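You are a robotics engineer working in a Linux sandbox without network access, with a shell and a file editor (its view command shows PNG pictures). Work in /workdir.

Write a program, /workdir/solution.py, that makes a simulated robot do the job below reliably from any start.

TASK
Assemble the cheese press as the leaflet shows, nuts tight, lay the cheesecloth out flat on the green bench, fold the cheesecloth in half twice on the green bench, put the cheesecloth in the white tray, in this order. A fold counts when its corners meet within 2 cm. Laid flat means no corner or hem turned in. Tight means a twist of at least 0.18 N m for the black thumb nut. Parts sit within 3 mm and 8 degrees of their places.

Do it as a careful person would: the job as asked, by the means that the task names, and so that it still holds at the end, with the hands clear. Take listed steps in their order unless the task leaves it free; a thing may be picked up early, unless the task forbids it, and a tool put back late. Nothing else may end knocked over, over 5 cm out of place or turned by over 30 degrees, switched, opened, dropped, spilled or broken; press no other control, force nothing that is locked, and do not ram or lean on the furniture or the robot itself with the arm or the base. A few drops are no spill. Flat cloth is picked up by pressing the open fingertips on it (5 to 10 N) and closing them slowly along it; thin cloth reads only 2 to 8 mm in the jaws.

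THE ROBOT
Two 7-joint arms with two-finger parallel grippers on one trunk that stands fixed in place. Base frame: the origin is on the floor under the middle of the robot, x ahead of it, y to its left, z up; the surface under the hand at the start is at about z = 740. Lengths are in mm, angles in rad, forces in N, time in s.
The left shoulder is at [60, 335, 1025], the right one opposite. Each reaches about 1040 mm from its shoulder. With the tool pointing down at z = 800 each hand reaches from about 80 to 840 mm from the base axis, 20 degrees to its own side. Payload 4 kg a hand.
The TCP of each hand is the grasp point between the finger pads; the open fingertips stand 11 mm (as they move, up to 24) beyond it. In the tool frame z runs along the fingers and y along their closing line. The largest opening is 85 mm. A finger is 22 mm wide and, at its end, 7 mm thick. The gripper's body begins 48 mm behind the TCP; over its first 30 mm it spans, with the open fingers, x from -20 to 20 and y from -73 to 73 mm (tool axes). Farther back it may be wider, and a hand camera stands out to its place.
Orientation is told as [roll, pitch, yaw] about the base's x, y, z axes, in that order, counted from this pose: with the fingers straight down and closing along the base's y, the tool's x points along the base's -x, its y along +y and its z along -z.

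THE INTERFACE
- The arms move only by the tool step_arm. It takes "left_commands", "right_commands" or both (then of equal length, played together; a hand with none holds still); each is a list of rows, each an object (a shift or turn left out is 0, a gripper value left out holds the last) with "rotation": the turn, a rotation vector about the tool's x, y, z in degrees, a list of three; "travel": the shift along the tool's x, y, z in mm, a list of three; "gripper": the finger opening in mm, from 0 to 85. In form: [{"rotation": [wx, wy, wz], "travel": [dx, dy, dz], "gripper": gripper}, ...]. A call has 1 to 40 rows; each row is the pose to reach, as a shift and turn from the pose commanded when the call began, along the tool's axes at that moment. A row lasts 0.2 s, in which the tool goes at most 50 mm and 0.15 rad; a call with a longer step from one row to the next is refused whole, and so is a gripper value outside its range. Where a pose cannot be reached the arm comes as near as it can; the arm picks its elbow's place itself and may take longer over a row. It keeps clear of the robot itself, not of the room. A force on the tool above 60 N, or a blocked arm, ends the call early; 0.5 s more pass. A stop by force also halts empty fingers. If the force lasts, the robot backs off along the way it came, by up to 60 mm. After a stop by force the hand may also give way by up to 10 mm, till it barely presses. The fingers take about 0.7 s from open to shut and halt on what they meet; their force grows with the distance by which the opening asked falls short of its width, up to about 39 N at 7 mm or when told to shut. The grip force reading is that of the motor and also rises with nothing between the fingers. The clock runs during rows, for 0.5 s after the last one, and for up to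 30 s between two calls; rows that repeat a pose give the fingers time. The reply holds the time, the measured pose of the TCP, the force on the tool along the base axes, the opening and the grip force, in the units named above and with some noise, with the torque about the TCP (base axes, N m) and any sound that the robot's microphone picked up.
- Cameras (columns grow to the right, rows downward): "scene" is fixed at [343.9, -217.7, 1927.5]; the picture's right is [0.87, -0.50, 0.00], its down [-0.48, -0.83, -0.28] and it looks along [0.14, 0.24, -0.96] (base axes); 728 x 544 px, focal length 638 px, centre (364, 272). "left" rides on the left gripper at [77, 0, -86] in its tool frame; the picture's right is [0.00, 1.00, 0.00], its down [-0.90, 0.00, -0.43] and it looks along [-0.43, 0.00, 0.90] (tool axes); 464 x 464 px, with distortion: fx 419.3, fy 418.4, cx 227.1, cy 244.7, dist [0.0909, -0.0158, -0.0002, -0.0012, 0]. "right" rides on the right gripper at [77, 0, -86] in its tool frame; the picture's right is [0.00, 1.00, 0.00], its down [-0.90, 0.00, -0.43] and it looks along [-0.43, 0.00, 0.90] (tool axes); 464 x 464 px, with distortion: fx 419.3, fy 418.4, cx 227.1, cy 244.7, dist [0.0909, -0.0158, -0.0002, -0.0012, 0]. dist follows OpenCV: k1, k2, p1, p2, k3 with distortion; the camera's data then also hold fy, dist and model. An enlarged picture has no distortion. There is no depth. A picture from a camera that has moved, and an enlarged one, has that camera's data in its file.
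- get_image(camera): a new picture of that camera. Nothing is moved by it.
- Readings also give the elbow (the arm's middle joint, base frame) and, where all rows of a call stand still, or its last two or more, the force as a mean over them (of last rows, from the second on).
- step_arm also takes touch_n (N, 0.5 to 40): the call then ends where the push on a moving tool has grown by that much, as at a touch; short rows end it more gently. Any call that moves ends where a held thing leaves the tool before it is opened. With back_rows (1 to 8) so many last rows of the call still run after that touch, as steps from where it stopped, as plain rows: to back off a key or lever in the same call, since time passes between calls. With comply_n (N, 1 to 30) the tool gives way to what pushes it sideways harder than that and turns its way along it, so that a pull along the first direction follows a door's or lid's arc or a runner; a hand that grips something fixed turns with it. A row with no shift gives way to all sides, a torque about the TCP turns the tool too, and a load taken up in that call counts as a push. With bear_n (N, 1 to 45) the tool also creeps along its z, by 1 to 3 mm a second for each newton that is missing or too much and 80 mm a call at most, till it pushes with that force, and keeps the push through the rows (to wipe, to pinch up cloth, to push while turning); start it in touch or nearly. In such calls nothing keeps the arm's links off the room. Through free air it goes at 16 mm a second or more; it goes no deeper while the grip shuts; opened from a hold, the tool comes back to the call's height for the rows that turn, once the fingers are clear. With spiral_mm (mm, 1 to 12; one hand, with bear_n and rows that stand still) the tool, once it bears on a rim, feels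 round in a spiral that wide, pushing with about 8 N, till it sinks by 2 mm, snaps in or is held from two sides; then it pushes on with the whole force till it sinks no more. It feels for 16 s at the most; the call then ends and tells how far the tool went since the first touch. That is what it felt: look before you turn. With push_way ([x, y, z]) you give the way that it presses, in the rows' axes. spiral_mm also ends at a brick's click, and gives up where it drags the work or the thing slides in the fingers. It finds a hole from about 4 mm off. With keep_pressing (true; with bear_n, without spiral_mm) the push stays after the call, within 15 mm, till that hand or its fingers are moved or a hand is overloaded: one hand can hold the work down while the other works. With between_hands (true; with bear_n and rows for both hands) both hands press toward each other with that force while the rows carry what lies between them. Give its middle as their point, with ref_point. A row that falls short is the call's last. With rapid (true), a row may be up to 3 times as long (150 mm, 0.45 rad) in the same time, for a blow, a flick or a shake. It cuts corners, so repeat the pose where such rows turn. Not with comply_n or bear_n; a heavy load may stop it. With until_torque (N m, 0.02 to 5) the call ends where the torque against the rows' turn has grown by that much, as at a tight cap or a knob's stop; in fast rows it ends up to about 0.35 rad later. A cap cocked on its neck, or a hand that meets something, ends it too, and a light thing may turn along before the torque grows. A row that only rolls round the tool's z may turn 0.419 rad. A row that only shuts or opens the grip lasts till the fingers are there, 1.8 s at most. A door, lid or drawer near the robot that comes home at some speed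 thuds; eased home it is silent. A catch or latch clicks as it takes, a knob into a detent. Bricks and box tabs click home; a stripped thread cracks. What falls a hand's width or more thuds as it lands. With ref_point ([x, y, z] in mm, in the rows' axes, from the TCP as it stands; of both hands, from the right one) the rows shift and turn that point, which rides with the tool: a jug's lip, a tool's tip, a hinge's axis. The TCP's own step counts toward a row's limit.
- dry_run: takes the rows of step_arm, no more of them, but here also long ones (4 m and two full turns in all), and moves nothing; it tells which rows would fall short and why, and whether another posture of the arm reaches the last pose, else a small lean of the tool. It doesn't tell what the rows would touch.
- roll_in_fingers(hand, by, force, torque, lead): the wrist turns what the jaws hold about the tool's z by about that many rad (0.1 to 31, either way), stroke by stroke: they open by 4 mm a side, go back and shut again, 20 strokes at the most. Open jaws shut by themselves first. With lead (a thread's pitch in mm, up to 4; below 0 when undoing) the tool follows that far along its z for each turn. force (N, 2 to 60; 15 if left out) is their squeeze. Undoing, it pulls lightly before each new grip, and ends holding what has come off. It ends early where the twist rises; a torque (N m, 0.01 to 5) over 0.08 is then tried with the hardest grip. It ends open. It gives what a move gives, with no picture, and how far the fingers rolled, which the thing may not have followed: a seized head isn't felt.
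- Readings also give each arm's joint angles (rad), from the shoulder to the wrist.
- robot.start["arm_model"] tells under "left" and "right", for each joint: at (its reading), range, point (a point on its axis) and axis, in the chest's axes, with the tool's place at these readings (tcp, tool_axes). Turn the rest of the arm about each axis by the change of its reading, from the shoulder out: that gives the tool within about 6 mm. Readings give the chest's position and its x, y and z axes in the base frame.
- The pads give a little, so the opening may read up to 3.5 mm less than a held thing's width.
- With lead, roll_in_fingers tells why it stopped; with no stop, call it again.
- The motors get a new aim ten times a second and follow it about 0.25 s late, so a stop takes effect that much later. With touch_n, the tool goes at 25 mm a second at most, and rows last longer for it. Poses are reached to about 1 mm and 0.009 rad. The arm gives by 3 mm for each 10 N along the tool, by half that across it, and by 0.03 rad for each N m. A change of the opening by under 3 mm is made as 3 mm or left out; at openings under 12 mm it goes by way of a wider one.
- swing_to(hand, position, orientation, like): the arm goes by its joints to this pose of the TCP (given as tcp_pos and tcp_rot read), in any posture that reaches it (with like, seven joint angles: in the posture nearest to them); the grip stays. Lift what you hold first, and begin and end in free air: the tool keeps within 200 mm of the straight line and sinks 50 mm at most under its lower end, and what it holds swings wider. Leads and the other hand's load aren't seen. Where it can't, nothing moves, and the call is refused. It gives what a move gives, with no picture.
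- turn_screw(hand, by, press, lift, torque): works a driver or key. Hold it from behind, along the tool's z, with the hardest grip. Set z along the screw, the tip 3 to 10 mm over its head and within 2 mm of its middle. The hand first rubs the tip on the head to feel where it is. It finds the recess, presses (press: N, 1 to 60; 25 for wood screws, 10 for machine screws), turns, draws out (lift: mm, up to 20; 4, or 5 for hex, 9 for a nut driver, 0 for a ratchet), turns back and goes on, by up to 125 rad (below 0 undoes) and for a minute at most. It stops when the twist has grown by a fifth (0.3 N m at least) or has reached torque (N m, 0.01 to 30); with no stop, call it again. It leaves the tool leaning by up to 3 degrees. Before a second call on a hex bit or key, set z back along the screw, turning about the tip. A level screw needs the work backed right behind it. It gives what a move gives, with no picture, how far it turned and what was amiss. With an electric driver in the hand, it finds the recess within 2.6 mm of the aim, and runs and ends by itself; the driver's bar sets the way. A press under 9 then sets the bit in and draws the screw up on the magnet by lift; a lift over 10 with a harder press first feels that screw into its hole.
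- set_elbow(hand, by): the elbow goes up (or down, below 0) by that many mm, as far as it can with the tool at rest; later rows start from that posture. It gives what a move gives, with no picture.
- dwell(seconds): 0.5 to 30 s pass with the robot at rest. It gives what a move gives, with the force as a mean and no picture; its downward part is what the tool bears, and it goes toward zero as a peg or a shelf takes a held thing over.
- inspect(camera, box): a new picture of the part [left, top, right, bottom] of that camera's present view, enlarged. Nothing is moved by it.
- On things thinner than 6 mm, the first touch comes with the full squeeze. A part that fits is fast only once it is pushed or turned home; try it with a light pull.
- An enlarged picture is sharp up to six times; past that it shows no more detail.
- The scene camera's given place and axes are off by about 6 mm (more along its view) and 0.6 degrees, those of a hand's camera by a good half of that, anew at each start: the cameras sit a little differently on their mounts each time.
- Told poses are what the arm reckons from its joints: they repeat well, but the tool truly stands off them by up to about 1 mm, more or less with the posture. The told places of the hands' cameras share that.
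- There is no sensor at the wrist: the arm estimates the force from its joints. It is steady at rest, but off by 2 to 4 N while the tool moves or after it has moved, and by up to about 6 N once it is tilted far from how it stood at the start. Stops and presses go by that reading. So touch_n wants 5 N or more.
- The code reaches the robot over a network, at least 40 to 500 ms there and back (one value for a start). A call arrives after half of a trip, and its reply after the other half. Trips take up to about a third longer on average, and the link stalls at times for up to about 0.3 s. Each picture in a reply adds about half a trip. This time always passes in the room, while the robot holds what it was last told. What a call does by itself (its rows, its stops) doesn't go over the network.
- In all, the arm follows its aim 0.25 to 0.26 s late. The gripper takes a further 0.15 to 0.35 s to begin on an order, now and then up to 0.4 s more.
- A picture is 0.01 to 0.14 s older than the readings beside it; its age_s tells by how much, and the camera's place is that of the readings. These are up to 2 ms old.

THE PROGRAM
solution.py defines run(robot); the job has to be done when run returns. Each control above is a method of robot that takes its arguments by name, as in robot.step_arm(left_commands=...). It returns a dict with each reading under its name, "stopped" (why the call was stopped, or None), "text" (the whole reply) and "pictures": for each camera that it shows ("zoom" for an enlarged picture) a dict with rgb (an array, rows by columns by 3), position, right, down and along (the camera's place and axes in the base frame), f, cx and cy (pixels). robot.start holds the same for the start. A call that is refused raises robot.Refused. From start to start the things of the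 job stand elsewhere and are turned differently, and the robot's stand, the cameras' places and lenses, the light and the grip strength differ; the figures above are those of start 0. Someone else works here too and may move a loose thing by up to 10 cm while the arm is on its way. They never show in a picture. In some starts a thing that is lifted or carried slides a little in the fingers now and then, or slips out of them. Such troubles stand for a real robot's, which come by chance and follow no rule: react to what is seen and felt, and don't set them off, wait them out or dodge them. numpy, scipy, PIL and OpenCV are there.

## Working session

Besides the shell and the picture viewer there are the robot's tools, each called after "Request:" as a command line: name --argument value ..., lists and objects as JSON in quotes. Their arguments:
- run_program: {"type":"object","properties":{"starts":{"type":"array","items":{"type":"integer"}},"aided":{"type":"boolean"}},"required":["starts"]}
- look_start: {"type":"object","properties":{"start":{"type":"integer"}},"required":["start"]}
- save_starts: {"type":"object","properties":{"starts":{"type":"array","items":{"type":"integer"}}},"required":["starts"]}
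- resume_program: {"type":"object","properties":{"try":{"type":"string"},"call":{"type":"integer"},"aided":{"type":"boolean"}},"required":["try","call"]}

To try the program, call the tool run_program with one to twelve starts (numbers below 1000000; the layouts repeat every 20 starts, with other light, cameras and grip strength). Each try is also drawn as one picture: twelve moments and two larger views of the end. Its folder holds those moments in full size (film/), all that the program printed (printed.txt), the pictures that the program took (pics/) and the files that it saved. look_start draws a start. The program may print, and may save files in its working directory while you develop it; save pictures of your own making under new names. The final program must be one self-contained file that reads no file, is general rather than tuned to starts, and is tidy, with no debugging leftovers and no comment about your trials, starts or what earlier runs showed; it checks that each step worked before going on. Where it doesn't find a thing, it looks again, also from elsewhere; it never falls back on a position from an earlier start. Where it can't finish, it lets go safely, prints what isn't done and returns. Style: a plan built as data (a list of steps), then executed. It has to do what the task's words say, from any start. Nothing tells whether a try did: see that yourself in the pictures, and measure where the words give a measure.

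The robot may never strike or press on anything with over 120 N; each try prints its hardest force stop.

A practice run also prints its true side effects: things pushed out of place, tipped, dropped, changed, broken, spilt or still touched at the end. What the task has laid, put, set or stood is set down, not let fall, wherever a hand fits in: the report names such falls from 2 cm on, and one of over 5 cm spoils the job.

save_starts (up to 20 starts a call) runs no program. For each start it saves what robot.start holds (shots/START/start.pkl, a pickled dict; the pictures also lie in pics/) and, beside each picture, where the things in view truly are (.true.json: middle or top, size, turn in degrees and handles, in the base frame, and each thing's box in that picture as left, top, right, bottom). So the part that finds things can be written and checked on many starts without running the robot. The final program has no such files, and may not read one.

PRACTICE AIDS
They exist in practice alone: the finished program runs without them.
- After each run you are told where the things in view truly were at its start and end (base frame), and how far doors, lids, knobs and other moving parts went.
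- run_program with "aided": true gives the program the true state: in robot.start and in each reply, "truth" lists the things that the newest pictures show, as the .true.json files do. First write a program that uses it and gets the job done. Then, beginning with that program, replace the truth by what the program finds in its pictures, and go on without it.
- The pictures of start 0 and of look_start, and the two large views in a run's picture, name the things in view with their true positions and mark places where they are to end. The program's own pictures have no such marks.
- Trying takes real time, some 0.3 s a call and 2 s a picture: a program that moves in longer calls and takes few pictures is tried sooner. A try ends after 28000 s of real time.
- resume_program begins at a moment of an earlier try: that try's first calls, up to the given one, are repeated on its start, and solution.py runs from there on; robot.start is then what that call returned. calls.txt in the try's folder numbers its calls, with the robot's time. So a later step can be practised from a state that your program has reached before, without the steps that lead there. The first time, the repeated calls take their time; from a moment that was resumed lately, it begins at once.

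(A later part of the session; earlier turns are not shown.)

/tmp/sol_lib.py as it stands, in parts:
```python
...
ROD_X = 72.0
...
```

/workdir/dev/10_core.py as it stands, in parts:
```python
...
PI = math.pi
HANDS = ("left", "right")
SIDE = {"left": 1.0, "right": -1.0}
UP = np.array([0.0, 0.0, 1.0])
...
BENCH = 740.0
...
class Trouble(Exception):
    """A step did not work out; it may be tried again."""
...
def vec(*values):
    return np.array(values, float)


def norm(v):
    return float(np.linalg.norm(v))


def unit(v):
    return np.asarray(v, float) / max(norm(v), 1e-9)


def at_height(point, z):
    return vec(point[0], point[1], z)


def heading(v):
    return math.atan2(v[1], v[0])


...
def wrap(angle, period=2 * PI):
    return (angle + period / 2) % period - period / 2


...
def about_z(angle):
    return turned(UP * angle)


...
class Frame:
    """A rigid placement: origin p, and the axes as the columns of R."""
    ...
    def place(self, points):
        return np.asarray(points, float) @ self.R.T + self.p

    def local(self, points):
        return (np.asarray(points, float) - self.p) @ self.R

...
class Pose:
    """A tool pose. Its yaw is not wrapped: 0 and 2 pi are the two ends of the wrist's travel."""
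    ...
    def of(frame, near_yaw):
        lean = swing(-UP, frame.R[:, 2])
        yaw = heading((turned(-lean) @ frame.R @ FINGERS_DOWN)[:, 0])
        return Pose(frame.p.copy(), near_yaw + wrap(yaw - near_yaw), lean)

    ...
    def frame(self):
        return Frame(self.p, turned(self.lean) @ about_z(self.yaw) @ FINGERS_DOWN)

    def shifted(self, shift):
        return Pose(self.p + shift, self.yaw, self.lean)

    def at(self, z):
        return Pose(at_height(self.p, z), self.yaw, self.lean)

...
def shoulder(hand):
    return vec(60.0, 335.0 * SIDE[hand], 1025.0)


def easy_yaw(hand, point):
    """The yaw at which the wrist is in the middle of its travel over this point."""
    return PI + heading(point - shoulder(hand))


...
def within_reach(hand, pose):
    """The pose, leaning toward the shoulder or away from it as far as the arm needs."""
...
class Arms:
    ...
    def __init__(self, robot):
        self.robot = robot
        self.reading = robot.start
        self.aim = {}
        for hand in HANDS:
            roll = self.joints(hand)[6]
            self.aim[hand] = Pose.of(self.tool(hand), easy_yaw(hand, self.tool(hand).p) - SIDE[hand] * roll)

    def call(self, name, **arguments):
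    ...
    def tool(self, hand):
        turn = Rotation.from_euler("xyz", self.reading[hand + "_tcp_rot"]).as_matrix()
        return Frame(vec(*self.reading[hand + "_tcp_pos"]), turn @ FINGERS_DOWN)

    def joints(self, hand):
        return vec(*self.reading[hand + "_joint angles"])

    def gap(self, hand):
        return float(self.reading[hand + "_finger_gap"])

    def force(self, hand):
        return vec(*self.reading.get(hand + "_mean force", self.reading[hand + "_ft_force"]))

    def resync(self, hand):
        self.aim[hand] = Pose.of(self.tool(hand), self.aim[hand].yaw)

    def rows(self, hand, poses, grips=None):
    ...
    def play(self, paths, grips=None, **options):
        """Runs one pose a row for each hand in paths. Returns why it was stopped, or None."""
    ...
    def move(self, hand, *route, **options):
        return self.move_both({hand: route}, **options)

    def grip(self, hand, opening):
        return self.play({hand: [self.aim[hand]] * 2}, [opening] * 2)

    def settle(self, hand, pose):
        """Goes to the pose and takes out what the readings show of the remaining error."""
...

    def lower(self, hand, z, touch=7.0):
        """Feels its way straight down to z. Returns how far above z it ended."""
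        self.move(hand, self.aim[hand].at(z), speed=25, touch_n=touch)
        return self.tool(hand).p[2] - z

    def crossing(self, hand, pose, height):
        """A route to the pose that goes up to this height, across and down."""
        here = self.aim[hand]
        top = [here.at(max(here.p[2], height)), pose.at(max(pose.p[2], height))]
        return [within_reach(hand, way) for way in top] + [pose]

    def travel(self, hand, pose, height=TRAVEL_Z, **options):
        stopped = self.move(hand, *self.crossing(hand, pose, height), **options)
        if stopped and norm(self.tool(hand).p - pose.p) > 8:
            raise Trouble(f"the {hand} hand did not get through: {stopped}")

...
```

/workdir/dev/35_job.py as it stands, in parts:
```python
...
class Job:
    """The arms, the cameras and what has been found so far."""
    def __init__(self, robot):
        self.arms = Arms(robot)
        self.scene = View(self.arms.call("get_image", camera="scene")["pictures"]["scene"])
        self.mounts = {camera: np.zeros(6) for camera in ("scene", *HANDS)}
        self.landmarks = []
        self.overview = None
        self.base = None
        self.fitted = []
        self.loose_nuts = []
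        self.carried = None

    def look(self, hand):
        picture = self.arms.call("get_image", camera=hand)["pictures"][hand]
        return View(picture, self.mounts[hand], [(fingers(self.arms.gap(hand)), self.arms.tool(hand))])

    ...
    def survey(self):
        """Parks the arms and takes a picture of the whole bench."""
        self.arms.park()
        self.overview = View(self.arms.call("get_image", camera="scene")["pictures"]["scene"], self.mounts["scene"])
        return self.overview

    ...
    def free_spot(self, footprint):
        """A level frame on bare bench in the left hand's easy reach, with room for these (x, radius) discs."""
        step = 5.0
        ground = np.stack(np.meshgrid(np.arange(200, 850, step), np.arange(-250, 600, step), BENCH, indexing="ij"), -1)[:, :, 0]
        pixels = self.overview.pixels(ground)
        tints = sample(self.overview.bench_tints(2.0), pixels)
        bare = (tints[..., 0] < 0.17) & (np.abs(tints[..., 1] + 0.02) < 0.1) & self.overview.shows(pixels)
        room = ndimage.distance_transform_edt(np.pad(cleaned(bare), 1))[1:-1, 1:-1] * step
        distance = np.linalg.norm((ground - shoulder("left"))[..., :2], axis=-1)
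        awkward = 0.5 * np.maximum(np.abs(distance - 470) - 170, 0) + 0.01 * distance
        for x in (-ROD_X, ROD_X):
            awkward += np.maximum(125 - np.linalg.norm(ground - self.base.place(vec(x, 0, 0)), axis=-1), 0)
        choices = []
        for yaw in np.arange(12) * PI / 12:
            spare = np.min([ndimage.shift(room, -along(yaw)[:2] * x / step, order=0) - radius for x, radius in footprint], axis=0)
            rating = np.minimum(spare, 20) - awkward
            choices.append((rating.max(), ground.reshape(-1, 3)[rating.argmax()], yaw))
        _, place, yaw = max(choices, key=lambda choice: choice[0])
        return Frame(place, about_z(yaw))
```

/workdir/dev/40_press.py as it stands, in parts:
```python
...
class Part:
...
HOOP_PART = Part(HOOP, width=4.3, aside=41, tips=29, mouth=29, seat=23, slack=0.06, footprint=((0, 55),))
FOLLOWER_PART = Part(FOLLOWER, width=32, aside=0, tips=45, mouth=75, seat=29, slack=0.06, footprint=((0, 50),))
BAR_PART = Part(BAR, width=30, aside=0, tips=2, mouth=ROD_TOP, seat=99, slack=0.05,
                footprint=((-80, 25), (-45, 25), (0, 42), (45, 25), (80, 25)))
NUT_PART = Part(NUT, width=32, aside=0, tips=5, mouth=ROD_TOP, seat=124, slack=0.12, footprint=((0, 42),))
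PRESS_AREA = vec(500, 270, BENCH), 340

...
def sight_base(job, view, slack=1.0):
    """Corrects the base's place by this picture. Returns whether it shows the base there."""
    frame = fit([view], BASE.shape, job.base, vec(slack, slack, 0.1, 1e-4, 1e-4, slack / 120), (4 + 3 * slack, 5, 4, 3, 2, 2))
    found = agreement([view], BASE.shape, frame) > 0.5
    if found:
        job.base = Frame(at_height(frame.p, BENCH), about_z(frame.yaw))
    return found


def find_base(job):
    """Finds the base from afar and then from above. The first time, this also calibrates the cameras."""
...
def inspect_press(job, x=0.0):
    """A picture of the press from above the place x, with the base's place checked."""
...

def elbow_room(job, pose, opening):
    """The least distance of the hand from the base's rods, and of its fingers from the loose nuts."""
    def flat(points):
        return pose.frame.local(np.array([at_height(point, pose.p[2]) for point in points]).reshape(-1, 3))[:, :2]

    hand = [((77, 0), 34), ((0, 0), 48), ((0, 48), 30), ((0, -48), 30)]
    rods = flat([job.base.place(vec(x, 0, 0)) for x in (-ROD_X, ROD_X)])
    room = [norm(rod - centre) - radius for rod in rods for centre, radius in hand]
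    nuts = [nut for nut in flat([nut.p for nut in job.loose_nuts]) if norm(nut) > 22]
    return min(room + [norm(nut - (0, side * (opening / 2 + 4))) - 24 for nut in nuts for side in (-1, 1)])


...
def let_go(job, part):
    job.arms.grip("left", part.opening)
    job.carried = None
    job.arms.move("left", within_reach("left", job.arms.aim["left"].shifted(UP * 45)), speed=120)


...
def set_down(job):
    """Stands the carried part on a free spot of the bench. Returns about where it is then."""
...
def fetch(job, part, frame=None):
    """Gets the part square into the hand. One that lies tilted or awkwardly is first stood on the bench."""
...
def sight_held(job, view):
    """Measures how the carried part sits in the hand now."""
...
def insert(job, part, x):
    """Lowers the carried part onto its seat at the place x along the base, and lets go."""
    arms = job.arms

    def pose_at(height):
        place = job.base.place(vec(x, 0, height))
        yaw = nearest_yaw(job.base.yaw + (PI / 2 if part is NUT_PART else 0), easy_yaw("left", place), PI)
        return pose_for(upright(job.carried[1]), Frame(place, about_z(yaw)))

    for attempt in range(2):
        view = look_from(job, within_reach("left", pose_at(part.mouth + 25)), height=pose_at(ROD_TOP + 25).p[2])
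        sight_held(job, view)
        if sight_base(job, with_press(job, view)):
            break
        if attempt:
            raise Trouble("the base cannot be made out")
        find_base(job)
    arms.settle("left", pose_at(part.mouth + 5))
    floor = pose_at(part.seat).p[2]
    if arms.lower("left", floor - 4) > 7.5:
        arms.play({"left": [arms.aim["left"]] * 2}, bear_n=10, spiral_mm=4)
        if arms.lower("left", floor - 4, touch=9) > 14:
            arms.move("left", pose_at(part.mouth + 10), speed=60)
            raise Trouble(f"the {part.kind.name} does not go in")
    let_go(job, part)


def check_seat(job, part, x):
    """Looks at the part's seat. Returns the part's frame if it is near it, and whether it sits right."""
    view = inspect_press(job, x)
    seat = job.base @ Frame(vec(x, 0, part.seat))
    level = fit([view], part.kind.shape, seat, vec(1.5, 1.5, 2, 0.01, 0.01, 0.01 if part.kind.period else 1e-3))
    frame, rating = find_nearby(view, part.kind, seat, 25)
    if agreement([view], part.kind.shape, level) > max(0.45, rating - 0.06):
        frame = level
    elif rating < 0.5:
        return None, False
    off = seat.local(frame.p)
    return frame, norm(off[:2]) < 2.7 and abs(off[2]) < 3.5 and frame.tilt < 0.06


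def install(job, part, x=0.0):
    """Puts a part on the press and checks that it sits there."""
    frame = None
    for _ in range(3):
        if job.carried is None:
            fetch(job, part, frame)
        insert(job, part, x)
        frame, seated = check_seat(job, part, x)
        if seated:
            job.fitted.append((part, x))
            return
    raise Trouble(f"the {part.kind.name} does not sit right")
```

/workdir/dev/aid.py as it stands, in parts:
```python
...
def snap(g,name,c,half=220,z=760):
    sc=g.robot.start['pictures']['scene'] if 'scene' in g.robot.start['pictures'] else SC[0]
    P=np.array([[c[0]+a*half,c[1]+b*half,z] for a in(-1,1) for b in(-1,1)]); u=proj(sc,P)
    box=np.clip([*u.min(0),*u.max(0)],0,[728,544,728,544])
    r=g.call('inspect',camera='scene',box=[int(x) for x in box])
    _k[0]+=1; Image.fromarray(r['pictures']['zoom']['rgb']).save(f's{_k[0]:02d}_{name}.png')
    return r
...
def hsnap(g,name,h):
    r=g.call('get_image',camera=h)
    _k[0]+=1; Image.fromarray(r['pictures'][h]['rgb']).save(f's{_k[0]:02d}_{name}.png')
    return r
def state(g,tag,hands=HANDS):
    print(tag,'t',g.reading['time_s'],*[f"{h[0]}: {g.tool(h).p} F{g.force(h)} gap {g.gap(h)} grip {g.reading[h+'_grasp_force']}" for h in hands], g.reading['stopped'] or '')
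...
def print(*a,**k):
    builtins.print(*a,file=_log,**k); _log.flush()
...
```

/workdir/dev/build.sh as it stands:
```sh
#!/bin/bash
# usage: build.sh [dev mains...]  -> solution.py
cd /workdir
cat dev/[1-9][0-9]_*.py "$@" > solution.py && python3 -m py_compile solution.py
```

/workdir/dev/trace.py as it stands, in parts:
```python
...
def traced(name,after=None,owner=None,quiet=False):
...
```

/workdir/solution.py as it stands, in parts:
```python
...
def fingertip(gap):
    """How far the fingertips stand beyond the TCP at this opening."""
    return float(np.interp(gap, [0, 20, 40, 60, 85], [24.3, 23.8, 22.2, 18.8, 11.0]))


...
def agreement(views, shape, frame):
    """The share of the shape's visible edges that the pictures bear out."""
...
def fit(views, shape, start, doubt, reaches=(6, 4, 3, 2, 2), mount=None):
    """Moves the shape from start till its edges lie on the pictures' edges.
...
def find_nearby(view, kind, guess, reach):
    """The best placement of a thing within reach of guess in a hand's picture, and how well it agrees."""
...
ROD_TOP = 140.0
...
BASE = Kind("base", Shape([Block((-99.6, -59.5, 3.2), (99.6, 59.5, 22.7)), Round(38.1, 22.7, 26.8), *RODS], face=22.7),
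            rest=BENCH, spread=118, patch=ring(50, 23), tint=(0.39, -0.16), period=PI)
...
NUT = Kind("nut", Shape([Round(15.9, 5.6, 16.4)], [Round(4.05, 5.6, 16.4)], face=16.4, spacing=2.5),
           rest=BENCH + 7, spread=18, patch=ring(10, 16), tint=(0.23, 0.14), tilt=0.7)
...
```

```bash
cd /workdir; cat > dev/main_p5.py <<'E'
def steady_base(job):
    arms = job.arms
    corners = [job.base.place(vec(x, y, 23)) for x in (-84, 84) for y in (-46, 46)]
    spot = min(corners, key=lambda corner: norm(corner - shoulder("right")))
    back = unit(at_height(shoulder("right") - spot, 0))
    pose = Pose(spot + back * 15.6 + UP * 21.6, easy_yaw("right", spot), 1.05 * np.cross(UP, back))
    arms.travel("right", pose.shifted(back * 70 + UP * 70), grip=0)
    arms.move("right", pose.shifted(UP * 12), pose.shifted(UP * 3), speed=100)
    state(arms,'above',['right'])
    arms.play({"right": [arms.aim["right"]] * 6}, bear_n=25, push_way=(pose.frame.R.T @ -UP).tolist(), keep_pressing=True)
    state(arms,'held',['right']); print('spot',spot,pose.p)
def stroke(g,angle,step,rest=0,**k):
    P=g.aim['left']; n=math.ceil(angle/step-1e-6); y0=Pose.of(g.tool('left'),P.yaw).yaw
    path=[Pose(P.p-UP*1.25*a/(2*PI),P.yaw-a,P.lean) for a in np.arange(1,n+1)*angle/n]
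    st=g.play({'left':path+path[-1:]*rest},**k)
    got=y0-Pose.of(g.tool('left'),P.yaw-(angle/2 if st else angle)).yaw
    if st: g.aim['left'].yaw=y0-got
    print(f"  stroke {got:.2f} t {g.reading['time_s']:.0f} p {g.tool('left').p} F {g.force('left')} T {g.reading['left_ft_torque'][2]} gap {g.gap('left')} grip {g.reading['left_grasp_force']} R {g.force('right')}",(st or '')[:50]); return got,st
def regrip(g,P,y0,w=0):
    n=max(1,math.ceil(abs(y0-P.yaw)/.41))
    g.play({'left':[P]*2+[Pose(P.p,P.yaw+(y0-P.yaw)*(i+1)/n) for i in range(n)]},[44]*(n+2)); g.grip('left',w); print('  shut T',g.reading['left_ft_torque'][2])
def wind(job,x,z,total,w):
    g=job.arms; done=0; rod=job.base.place(vec(x,0,0))
    g.travel('left',Pose(at_height(rod,BENCH+z+5+23),easy_yaw('left',rod)),height=940,grip=46); q=g.joints('left')[6]; y0=g.aim['left'].yaw+q+2.7
    while done<total-.05:
        regrip(g,Pose(at_height(rod,BENCH+z+5+23-1.25*done/(2*PI)),g.aim['left'].yaw),y0,w)
        got,st=stroke(g,min(5.2,total-done),.41,until_torque=.4); done+=got
        if st: break
    return done,y0,rod
def run(robot):
  job=Job(robot); g=job.arms; job.base=Frame(vec(626.8,291,740),about_z(math.radians(91.8))); job.mounts['left']=np.r_[-.7,2.5,-.7,np.radians([-.25,-.13,-.26])]
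  job.fitted=[(HOOP_PART,0),(FOLLOWER_PART,0),(BAR_PART,0)]
  try:
    steady_base(job); snap(g,'held',job.base.p,250) if 0 else None
    wind(job,-ROD_X,124,34,28); hsnap(g,'r','right'); let_go(job,NUT_PART); check_seat(job,NUT_PART,-ROD_X)
    d,y0,rod=wind(job,ROD_X,124,50,28); print('CALL',g.ncall,d,y0,rod)
    regrip(g,Pose(at_height(rod,BENCH+117+5+23),g.aim['left'].yaw),y0,28)
    for i in range(8): stroke(g,.06,.02,1)
    regrip(g,Pose(at_height(rod,BENCH+117+5+23),g.aim['left'].yaw),y0,0)
    for i in range(10): stroke(g,.04,.02,1)
    let_go(job,NUT_PART); check_seat(job,NUT_PART,ROD_X)
    rod=job.base.place(vec(-ROD_X,0,0))
    g.travel('left',Pose(at_height(rod,BENCH+117+5+23),easy_yaw('left',rod)),height=940,grip=42); print(g.joints('left'))
    r=g.call('roll_in_fingers',hand='left',by=6,torque=.35,lead=1.25); print(g.joints('left'),r['text']); g.resync('left')
    let_go(job,NUT_PART); check_seat(job,NUT_PART,-ROD_X)
  except Trouble as e: print('END',e)
E
dev/build.sh dev/aid.py dev/trace.py dev/main_p5.py
```

```text
(no output)
```

Request:
resume_program --try "019_start56" --call 120

```text
start 56: the program ran to its end; ended at 591 s after 94 calls; force stops 0; side effects: press base is still touched; picture: runs/022_start56/film.png
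truly, at the start (base frame, mm): cheese press base middle [620.0, 285.0, 810.0], turned -95.0 degrees; cheese hoop middle [362.0, 386.0, 775.0], turned -10.0 degrees; wooden follower middle [378.0, 273.0, 784.0], turned -89.0 degrees; press bar middle [267.0, 331.0, 766.0], turned -89.0 degrees; black thumb nut middle [274.0, 191.0, 757.0], turned -89.0 degrees; black thumb nut middle [386.0, 178.0, 757.0], turned 67.0 degrees; cheesecloth middle [482.0, 20.0, 748.0], its own corners [[615.0, -100.0, 741.0], [625.0, 99.0, 741.0], [332.0, 100.0, 741.0], [369.0, -115.0, 741.0]], 59% lying open; green bench top [613.0, -120.0, 740.0], turned -90.0 degrees; cloth tray top [455.0, -320.0, 744.0], turned -83.0 degrees; press parts board middle [338.0, 298.0, 748.0], turned -89.0 degrees; white tray middle [455.0, -320.0, 755.0], turned -83.0 degrees
truly, at the end (base frame, mm): cheese press base middle [626.0, 292.0, 810.0], turned -88.0 degrees; cheese hoop middle [627.0, 292.0, 789.0], turned -108.0 degrees; wooden follower middle [627.0, 293.0, 804.0], turned -166.0 degrees; press bar middle [627.0, 292.0, 848.0], turned -88.0 degrees; black thumb nut middle [629.0, 220.0, 865.0], turned 95.0 degrees; black thumb nut middle [624.0, 364.0, 864.0], turned -57.0 degrees; cheesecloth middle [482.0, 20.0, 748.0], its own corners [[615.0, -100.0, 741.0], [625.0, 99.0, 741.0], [332.0, 100.0, 741.0], [369.0, -115.0, 741.0]], 59% lying open; green bench top [613.0, -120.0, 740.0], turned -90.0 degrees; press parts board middle [338.0, 298.0, 748.0], turned -89.0 degrees; cheese press leaflet middle [896.0, 90.0, 873.0], turned -92.0 degrees
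```

```bash
cd /workdir; cat runs/022*/log.txt | cut -c1-220
```

```text
above t 275.0 r: [572.2 195.2 786.8] F[ 0.7 -1.7 -0.2] gap 0.0 grip 30.2 
held t 277.1 r: [572.5 195.  783.4] F[-4.2 -7.5 16.1] gap 0.0 grip 26.9 
spot [583.5 205.6 763. ] [572.6 194.4 784.6]
  shut T 0.18
  stroke 5.20 t 291 p [628.8 219.7 891.8] F [0.4 2.3 0.6] T 0.14 gap 32.1 grip 17.0 R [-5.9 -9.4 24.2] 
  shut T 0.05
  stroke 5.20 t 306 p [628.7 220.  890.7] F [-0.1  1.3  1. ] T 0.27 gap 31.6 grip 15.8 R [-5.9 -9.5 24.4] 
  shut T 0.1
  stroke 5.20 t 320 p [628.5 219.6 889.7] F [ 0.4 -0.6  0.8] T 0.14 gap 30.8 grip 12.7 R [-6.1 -9.5 24.7] 
  shut T 0.06
  stroke 5.21 t 336 p [628.8 219.8 888.9] F [ 0.9 -0.3  0. ] T 0.09 gap 30.8 grip 14.1 R [-5.8 -9.1 24.3] 
  shut T 0.26
  stroke 5.21 t 349 p [629.4 220.2 887.7] F [-0.1  1.3  1. ] T 0.17 gap 31.2 grip 13.4 R [-6.  -9.4 24.6] 
  shut T 0.22
  stroke 5.21 t 362 p [628.7 219.9 887. ] F [-0.4  1.   1. ] T 0.19 gap 31.2 grip 16.4 R [-5.5 -8.6 24.2] 
  shut T 0.21
  stroke 2.78 t 372 p [628.4 219.8 886.3] F [-4.4 -0.6  1. ] T 0.02 gap 31.2 grip 16.4 R [-5.1 -8.  23.8] 
[378s #30] sight_base() -> True F[627.  290.7 740. ]y91.9t0.0 a=0.71
[378s #30] find_nearby(nut,F[629.3 218.7 864. ]y91.9t0.0,25) -> (F[629.9 218.4 857.3]y0.7t3.8, 0.76) 
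[378s #30] check_seat(nut,-72.00) -> (F[629.9 218.4 857.3]y0.7t3.8, False) off [-0.3 -0.5 -6.7]
  shut T 0.25
  stroke 5.20 t 394 p [624.8 364.  892. ] F [-1.7  1.4 -0.5] T 0.25 gap 31.2 grip 15.8 R [-5.  -8.2 23.9] 
  shut T 0.09
  stroke 5.21 t 406 p [624.8 364.1 890.4] F [-2.3  2.   1.2] T 0.1 gap 31.2 grip 13.3 R [-5.3 -8.1 24.4] 
  shut T 0.09
  stroke 5.21 t 421 p [624.8 364.  890. ] F [0.5 1.4 0.7] T 0.2 gap 31.2 grip 16.0 R [-4.9 -7.9 24. ] 
  shut T 0.17
  stroke 5.20 t 434 p [624.9 364.4 888.8] F [-0.1  0.5 -0.7] T 0.18 gap 31.2 grip 13.4 R [-5.1 -8.8 25.3] 
  shut T 0.2
  stroke 5.20 t 448 p [624.8 364.3 888.2] F [-0.8  1.3 -0.9] T 0.28 gap 31.2 grip 13.0 R [-5.1 -9.  25.7] 
  shut T -0.01
  stroke 5.20 t 463 p [624.3 364.1 886.6] F [-0.7  0.7 -0.2] T 0.14 gap 31.2 grip 13.2 R [-4.8 -8.5 25.2] 
  shut T 0.16
  stroke 5.20 t 477 p [624.3 364.4 885. ] F [-3.8  0.7  0.5] T 0.14 gap 31.2 grip 12.8 R [-4.5 -8.  24.8] 
  shut T 0.23
  stroke 5.19 t 490 p [624.7 364.4 884.5] F [-1.9  0.5  1.4] T 0.29 gap 32.1 grip 19.1 R [-4.3 -7.9 24.7] 
  shut T 0.28
  stroke 5.20 t 504 p [623.8 364.4 884.2] F [-4.1  0.6  1. ] T 0.26 gap 31.6 grip 19.5 R [-3.9 -7.2 24.4] 
  shut T 0.24
  stroke 3.21 t 516 p [624.6 363.9 883.4] F [-1.3  1.5  0.1] T 0.33 gap 32.1 grip 19.3 R [-3.6 -6.6 24.2] 
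CALL 61 49.999822571725524 5.415485105209885 [624.6 362.6 740. ]
  shut T 0.2
  stroke 0.06 t 523 p [624.4 364.  885.6] F [-1.4  2.3 -0.3] T 0.36 gap 32.1 grip 17.9 R [-3.6 -6.6 24.1] 
  stroke 0.06 t 525 p [624.7 363.4 885.6] F [0.5 0.1 0.4] T 0.24 gap 32.1 grip 17.4 R [-3.4 -6.5 23.9] 
  stroke 0.06 t 526 p [624.5 363.9 885.6] F [ 0.1 -0.4  0.6] T 0.28 gap 32.1 grip 17.5 R [-3.8 -6.8 24.3] 
  stroke 0.06 t 528 p [624.5 363.6 885.5] F [ 1.1  0.4 -0.7] T 0.24 gap 31.6 grip 17.1 R [-3.7 -6.7 24.3] 
  stroke 0.07 t 530 p [624.4 363.5 885.5] F [0.8 1.6 0.8] T 0.31 gap 31.2 grip 15.9 R [-3.7 -6.8 24.2] 
  stroke 0.05 t 531 p [624.3 363.8 885.5] F [ 0.8  0.6 -0.5] T 0.38 gap 30.8 grip 15.2 R [-3.9 -7.  24.3] 
  stroke 0.06 t 533 p [624.3 363.8 885.5] F [ 2.1  1.4 -1.2] T 0.23 gap 31.2 grip 14.9 R [-3.7 -6.7 24.2] 
  stroke 0.06 t 535 p [624.3 362.9 885.4] F [ 2.8  0.7 -0.5] T 0.4 gap 31.6 grip 16.4 R [-3.8 -6.9 24.3] 
  shut T 0.23
  stroke 0.02 t 541 p [624.9 363.6 886.4] F [ 0.8 -0.1  1.2] T 0.51 gap 31.6 grip 36.7 R [-3.2 -6.1 23.7] 
  stroke 0.04 t 542 p [624.5 363.9 886.3] F [-0.4  0.5  1.5] T 0.47 gap 32.1 grip 37.3 R [-3.3 -6.  23.7] 
  stroke 0.04 t 544 p [624.5 364.  886.3] F [1.  1.  1.7] T 0.54 gap 32.1 grip 37.1 R [-3.7 -6.5 24.2] 
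  stroke 0.04 t 545 p [624.5 364.  886.2] F [-0.2  1.   1.1] T 0.46 gap 32.1 grip 36.5 R [-3.5 -6.2 23.9] 
  stroke 0.04 t 547 p [624.5 363.8 886.3] F [0.5 1.2 1.3] T 0.39 gap 32.1 grip 37.2 R [-3.3 -6.2 23.8] 
  stroke 0.04 t 548 p [624.6 363.5 886.2] F [0.6 1.3 1.2] T 0.3 gap 32.1 grip 36.7 R [-3.7 -6.6 24.3] 
  stroke 0.04 t 550 p [624.6 363.4 885.9] F [0.7 0.  1.9] T 0.34 gap 31.6 grip 36.5 R [-3.5 -6.5 24.1] 
  stroke 0.04 t 551 p [624.4 363.7 885.8] F [ 0.2 -0.5  2.6] T 0.37 gap 31.6 grip 36.8 R [-3.1 -5.8 23.6] 
  stroke 0.04 t 553 p [624.4 363.6 885.8] F [0.9 3.  1.6] T 0.23 gap 31.2 grip 36.4 R [-3.6 -6.6 24.2] 
  stroke 0.03 t 554 p [624.3 363.5 885.7] F [0.5 2.  2.3] T 0.37 gap 31.2 grip 37.2 R [-3.2 -6.1 24. ] 
[561s #87] sight_base() -> True F[626.9 291.6 740. ]y91.9t0.0 a=0.80
[561s #87] find_nearby(nut,F[624.5 363.6 864. ]y91.9t0.0,25) -> (F[625.8 363.5 857. ]y0.7t4.8, 0.76) 
[561s #87] check_seat(nut,72.00) -> (F[625.8 363.5 857. ]y0.7t4.8, False) off [-0.1 -1.3 -7. ]
[ 0.5  0.8  0.7  1.2 -0.5  1.2  0.4]
  #89 roll_in_fingers: fingers rolled: 1.239 | strokes: 3 | stopped: the twist at the wrist rose to the torque asked for
[ 0.3  0.8  0.3  1.2 -0.2  1.1  1.7] time_s: 583.4
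left_tcp_pos: [628.7, 220.1, 885.5]
left_tcp_rot: [-0.003, -0.003, 1.382]
left_ft_force: [-0.6, -0.2, -0.7]
left_mean force: [0.03, -0.31, -0.56]
left_ft_torque: [-0.09, 0.03, 0.15]
left_finger_gap: 47.2
left_grasp_force: 0.1
left_joint angles: [0.318, 0.775, 0.251, 1.239, -0.187, 1.147, 1.698]
left_elbow: [343.1, 243.1, 1324.1]
right_tcp_pos: [573.9, 197.0, 783.2]
right_tcp_rot: [0.005, 1.086, -2.337]
right_ft_force: [-3.4, -6.2, 24.0]
right_mean force: [-3.37, -6.23, 24.06]
right_still pressing with: 25
right_ft_torque: [0.5, 0.11, 0.11]
right_finger_gap: 0.0
right_grasp_force: 26.8
right_joint angles: [0.33, 1.264, -0.749, 1.751, -0.229, -0.862, 0.864]
right_elbow: [440.8, -207.0, 1155.9]
chest position: [-0.6, -0.3, 1024.8]
chest axes: [[1.0, 0.0, 0.0006], [0.0, 1.0, 0.0003], [-0.0006, -0.0003, 1.0]]
fingers rolled: 1.239
strokes: 3
stopped: the twist at the wrist rose to the torque asked for
[590s #93] sight_base() -> True F[627.  291.6 740. ]y92.0t0.0 a=0.70
[590s #93] find_nearby(nut,F[629.5 219.6 864. ]y92.0t0.0,25) -> (F[630.1 219.3 857.5]y0.0t4.0, 0.76) 
[590s #93] check_seat(nut,-72.00) -> (F[630.1 219.3 857.5]y0.0t4.0, False) off [-0.3 -0.6 -6.5]
```

```bash
cd /workdir; python3 - <<'E'
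p='dev/10_core.py'; s=open(p).read()
s=s.replace('''        for hand in HANDS:
            roll = self.joints(hand)[6]
            self.aim[hand] = Pose.of(self.tool(hand), easy_yaw(hand, self.tool(hand).p) - SIDE[hand] * roll)
''','''        for hand in HANDS:
            self.resync(hand)
''')
s=s.replace('''        self.aim[hand] = Pose.of(self.tool(hand), self.aim[hand].yaw)
''','''        """Takes the measured pose as the aim. The last joint tells how far the wrist is wound."""
        tool = self.tool(hand)
        self.aim[hand] = Pose.of(tool, easy_yaw(hand, tool.p) - SIDE[hand] * self.joints(hand)[6])
''')
s=s.replace('''    def lower(self, hand, z, touch=7.0):''','''    def lower(self, hand, z, touch=7.0, speed=25.0):''')
s=s.replace('''self.aim[hand].at(z), speed=25, touch_n=touch)''','''self.aim[hand].at(z), speed=speed, touch_n=touch)''')
s=s.replace('''    def crossing(self''','''    def press_down(self, paths, force, grips=None, **options):
        """Runs the paths while the hands push down with this force."""
        frame = self.aim[next(iter(paths))].frame
        return self.play(paths, grips, bear_n=force, push_way=(frame.R.T @ -UP).tolist(), **options)

    def crossing(self''')
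open(p,'w').write(s)

p='dev/40_press.py'; s=open(p).read()
s=s.replace('''    found = agreement([view], BASE.shape, frame) > 0.5
    if found:''','''    if agreement([view], BASE.shape, frame) < 0.5:
        frame = find_nearby(view, BASE, job.base, 25)[0]
    found = agreement([view], BASE.shape, frame) >= 0.5
    if found:''')
s=s.replace('''def elbow_room(job''','''def rods_of(base):
    """The feet of the two rods, the one nearer to the left shoulder first."""
    return sorted((base.place(vec(x, 0, 0)) for x in (-ROD_X, ROD_X)), key=lambda rod: norm(rod - shoulder("left")))


def bring_in_reach(job):
    """Slides the bare base by its nearer rod till the left hand can stand upright over both rods."""
    def range_of(base):
        return norm((rods_of(base)[1] - shoulder("left"))[:2])

    arms = job.arms
    for _ in range(3):
        if range_of(job.base) < 688:
            return
        away = at_height(job.base.p - shoulder("left"), 0)
        shift = unit(away) * min(0.0, 668 - norm(away))
        for turn in np.linspace(0, wrap(heading(away) + PI / 2 - job.base.yaw, PI), 13):
            if range_of(Frame(job.base.p + shift, about_z(job.base.yaw + turn))) < 678:
                break
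        arm = rods_of(job.base)[0] - job.base.p + UP * (ROD_TOP - 30)
        yaw = easy_yaw("left", job.base.p) - turn / 2
        route = [within_reach("left", Pose(job.base.p + shift * share + about_z(turn * share) @ arm, yaw + turn * share))
                 for share in np.linspace(0, 1, 9)]
        arms.travel("left", within_reach("left", route[0].shifted(UP * 65)), grip=40)
        if arms.lower("left", route[0].p[2]) > 5:
            raise Trouble("something is in the way of the fingers at the rod")
        arms.grip("left", 0)
        arms.move("left", *route[1:], speed=40)
        arms.grip("left", 40)
        arms.move("left", within_reach("left", route[-1].shifted(UP * 70)), speed=120)
        find_base(job)
    if range_of(job.base) > 705:
        raise Trouble("the base stays out of reach")


def elbow_room(job''')
s=s.replace('''    rods = flat([job.base.place(vec(x, 0, 0)) for x in (-ROD_X, ROD_X)])
    room = [norm(rod - centre) - radius for rod in rods for centre, radius in hand]''','''    room = [norm(rod - centre) - radius for rod in flat(rods_of(job.base)) for centre, radius in hand]''')
old=s[s.index('    arms.settle("left", pose_at(part.mouth + 5))'):]
new='''    arms.settle("left", pose_at(part.mouth + 5))
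    floor, speed = pose_at(part.seat).p[2] - 4, 10 if part is NUT_PART else 25
    short = arms.lower("left", floor, speed=speed)
    if short > 7.5:
        arms.play({"left": [arms.aim["left"]] * 2}, bear_n=10, spiral_mm=3)
        short = arms.lower("left", floor, touch=9, speed=speed)
    if part is NUT_PART:
        sight_held(job, job.look("left"))
        short = (arms.tool("left") @ job.carried[1]).p[2] - (BENCH + part.seat - 4)
    if short > 14:
        arms.move("left", pose_at(part.mouth + 10), speed=60)
        raise Trouble(f"the {part.kind.name} does not go in")
    let_go(job, part)


def nut_height(job, x):
    """How high above the bench a nut stands on the rod at x, or None if there is none."""
    view = inspect_press(job, x)
    frames = [fit([view], NUT.shape, job.base @ Frame(vec(x, 0, z)), vec(0.8, 0.8, 3, 0.01, 0.01, 1e-3))
              for z in (NUT_SEAT, NUT_PART.seat, NUT_PART.seat + 7)]
    rating, frame = max(((agreement([view], NUT.shape, frame), frame) for frame in frames), key=lambda item: item[0])
    return frame.p[2] - BENCH if rating > 0.5 else None


def check_seat(job, part, x):
    """Looks at the part's seat. Returns the part's frame if it lies askew there, and whether it sits right."""
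    if part is NUT_PART:
        return None, nut_height(job, x) is not None
    view = inspect_press(job, x)
    seat = job.base @ Frame(vec(x, 0, part.seat))
    level = fit([view], part.kind.shape, seat, vec(1.5, 1.5, 2, 0.01, 0.01, 0.01 if part.kind.period else 1e-3))
    frame, rating = find_nearby(view, part.kind, seat, 25)
    if agreement([view], part.kind.shape, level) > max(0.45, rating - 0.06):
        frame = level
    elif rating < 0.5:
        return None, False
    off = seat.local(frame.p)
    return frame, norm(off[:2]) < 2.7 and abs(off[2]) < 3.5 and frame.tilt < 0.06


def install(job, part, x=0.0):
    """Puts a part on the press and checks that it sits there. One left askew on its seat is taken from there."""
    frame, seated = check_seat(job, part, x) if job.retrying else (None, False)
    if not seated:
        fetch(job, part, frame)
        insert(job, part, x)
        if not check_seat(job, part, x)[1]:
            raise Trouble(f"the {part.kind.name} does not sit right")
    job.fitted.append((part, x))


# ---------------------------------------------------------------- the press: the nuts

def steady_base(job):
    """Holds the base down with the right hand's fingertips, so that it cannot turn with a nut."""
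    arms = job.arms
    if "right_still pressing with" in arms.reading:
        return
    inspect_press(job)
    corners = [job.base.place(vec(x, y, 23)) for x in (-84, 84) for y in (-46, 46)]
    spot = min(corners, key=lambda corner: norm(corner - shoulder("right")))
    back = unit(at_height(shoulder("right") - spot, 0))
    pose = Pose(spot + back * 15.6 + UP * 21.6, easy_yaw("right", spot), 1.05 * np.cross(UP, back))
    arms.move("left", within_reach("left", arms.aim["left"].at(1010)))
    arms.travel("right", pose.shifted(back * 70 + UP * 70), grip=0)
    arms.move("right", pose.shifted(UP * 12), pose.shifted(UP * 3), speed=100)
    arms.press_down({"right": [arms.aim["right"]] * 6}, 25, keep_pressing=True)
    if norm(arms.tool("right").p - pose.p) > 9:
        raise Trouble("the right hand did not come to rest on the base")


def turn_nut(job, x, height, angle):
    """Screws the nut, now at this height, down by up to this angle. Returns whether it has come tight."""
    arms = job.arms
    rod = job.base.place(vec(x, 0, height + NUT_PART.tips + fingertip(NUT_PART.width)))
    arms.travel("left", Pose(rod + UP * 35, easy_yaw("left", rod)), height=940, grip=NUT_PART.opening - 8)
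    arms.settle("left", Pose(rod, easy_yaw("left", rod)))
    reply = arms.call("roll_in_fingers", hand="left", by=angle, torque=NUT_TORQUE, lead=NUT_PITCH)
    arms.resync("left")
    let_go(job, NUT_PART)
    return "torque asked for" in (reply["stopped"] or "")


def screw_nut(job, x, tight):
    """Runs the nut down till it just meets the bar or, if tight is set, till it is tight."""
    for _ in range(5):
        steady_base(job)
        height = nut_height(job, x)
        if height is None:
            raise Trouble("the nut is not on its rod")
        angle = (height - NUT_SEAT) / NUT_PITCH * 2 * PI
        if not tight and angle < 4:
            return
        if turn_nut(job, x, height, min(31.0, max(angle, 0) + (7 if tight else -1))) and angle < 36:
            height = nut_height(job, x)
            if height is not None and abs(height - NUT_SEAT) < 2.7:
                return
    raise Trouble("the nut does not come down tight")


def release_base(job):
    arms = job.arms
    arms.resync("right")
    arms.move("right", arms.aim["right"].shifted(UP * 10), arms.aim["right"].shifted(UP * 30 - 90 * arms.tool("right").R[:, 2]), speed=100)
'''
s=s.replace(old,new)
s=s.replace('''PRESS_AREA =''','''NUT_SEAT = 117.0
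NUT_PITCH = 1.25
NUT_TORQUE = 0.35
PRESS_AREA =''')
open(p,'w').write(s)

p='dev/35_job.py'; s=open(p).read()
s=s.replace('''        self.carried = None
''','''        self.carried = None
        self.retrying = False
''')
s=s.replace("        for x in (-ROD_X, ROD_X):\n            awkward += np.maximum(125 - np.linalg.norm(ground - self.base.place(vec(x, 0, 0)), axis=-1), 0)","        for rod in rods_of(self.base):\n            awkward += np.maximum(125 - np.linalg.norm(ground - rod, axis=-1), 0)")
open(p,'w').write(s)

open('dev/80_exec.py','w').write('''

# ---------------------------------------------------------------- carrying out a plan

@dataclass
class Step:
    """One step of the plan. Its action checks its own result and raises Trouble if that is not right."""
    name: str
    action: object
    arguments: tuple = ()
    tries: int = 4


def recover(job):
    """Sets down what is carried and takes the hands up, open, from wherever they were stopped."""
    arms = job.arms
    for hand in HANDS:
        arms.resync(hand)
    if job.carried is not None:
        part = job.carried[0]
        arms.grip("left", 0)
        if arms.gap("left") > part.width - 3.5:
            set_down(job)
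        job.carried = None
    if "right_still pressing with" in arms.reading:
        release_base(job)
    for hand in HANDS:
        if arms.tool(hand).p[2] < 930:
            arms.grip(hand, min(85.0, max(arms.gap(hand) + 14, 30)))
            arms.move(hand, within_reach(hand, arms.aim[hand].at(950)), speed=120)


def attempt(job, step):
    """Tries a step till it works or its tries are used up. Returns whether it worked."""
    for number in range(step.tries):
        job.retrying = number > 0
        try:
            step.action(job, *step.arguments)
            return True
        except Trouble as trouble:
            print(f"{step.name}: {trouble}")
        try:
            recover(job)
        except Trouble as trouble:
            print(f"clearing up: {trouble}")
    return False
''')
open('dev/main_p6.py','w').write('''
traced('nut_height'); traced('turn_nut',lambda r,j,*a: f"{j.arms.joints('left')}"); traced('steady_base',lambda r,j: f"{j.arms.tool('right').p} {j.arms.force('right')}"); traced('bring_in_reach'); traced('recover')
PLAN=[Step("find base",find_base),Step("reach",bring_in_reach),Step("hoop",install,(HOOP_PART,)),Step("follower",install,(FOLLOWER_PART,)),Step("bar",install,(BAR_PART,)),
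 Step("nut 1",install,(NUT_PART,-ROD_X)),Step("nut 2",install,(NUT_PART,ROD_X)),Step("run 1",screw_nut,(-ROD_X,False)),Step("tight 2",screw_nut,(ROD_X,True)),Step("tight 1",screw_nut,(-ROD_X,True)),Step("release",release_base)]
def run(robot):
    job=Job(robot)
    for st in PLAN:
        print('=====',st.name,job.arms.ncall)
        if not attempt(job,st): print('GAVE UP'); break
    job.survey()
    if 'truth' in job.arms.reading: print(job.arms.reading['truth'])
''')
E
dev/build.sh dev/aid.py dev/trace.py dev/main_p6.py; python3 -c "import ast;ast.parse(open('solution.py').read())"
```

```text
(no output)
```

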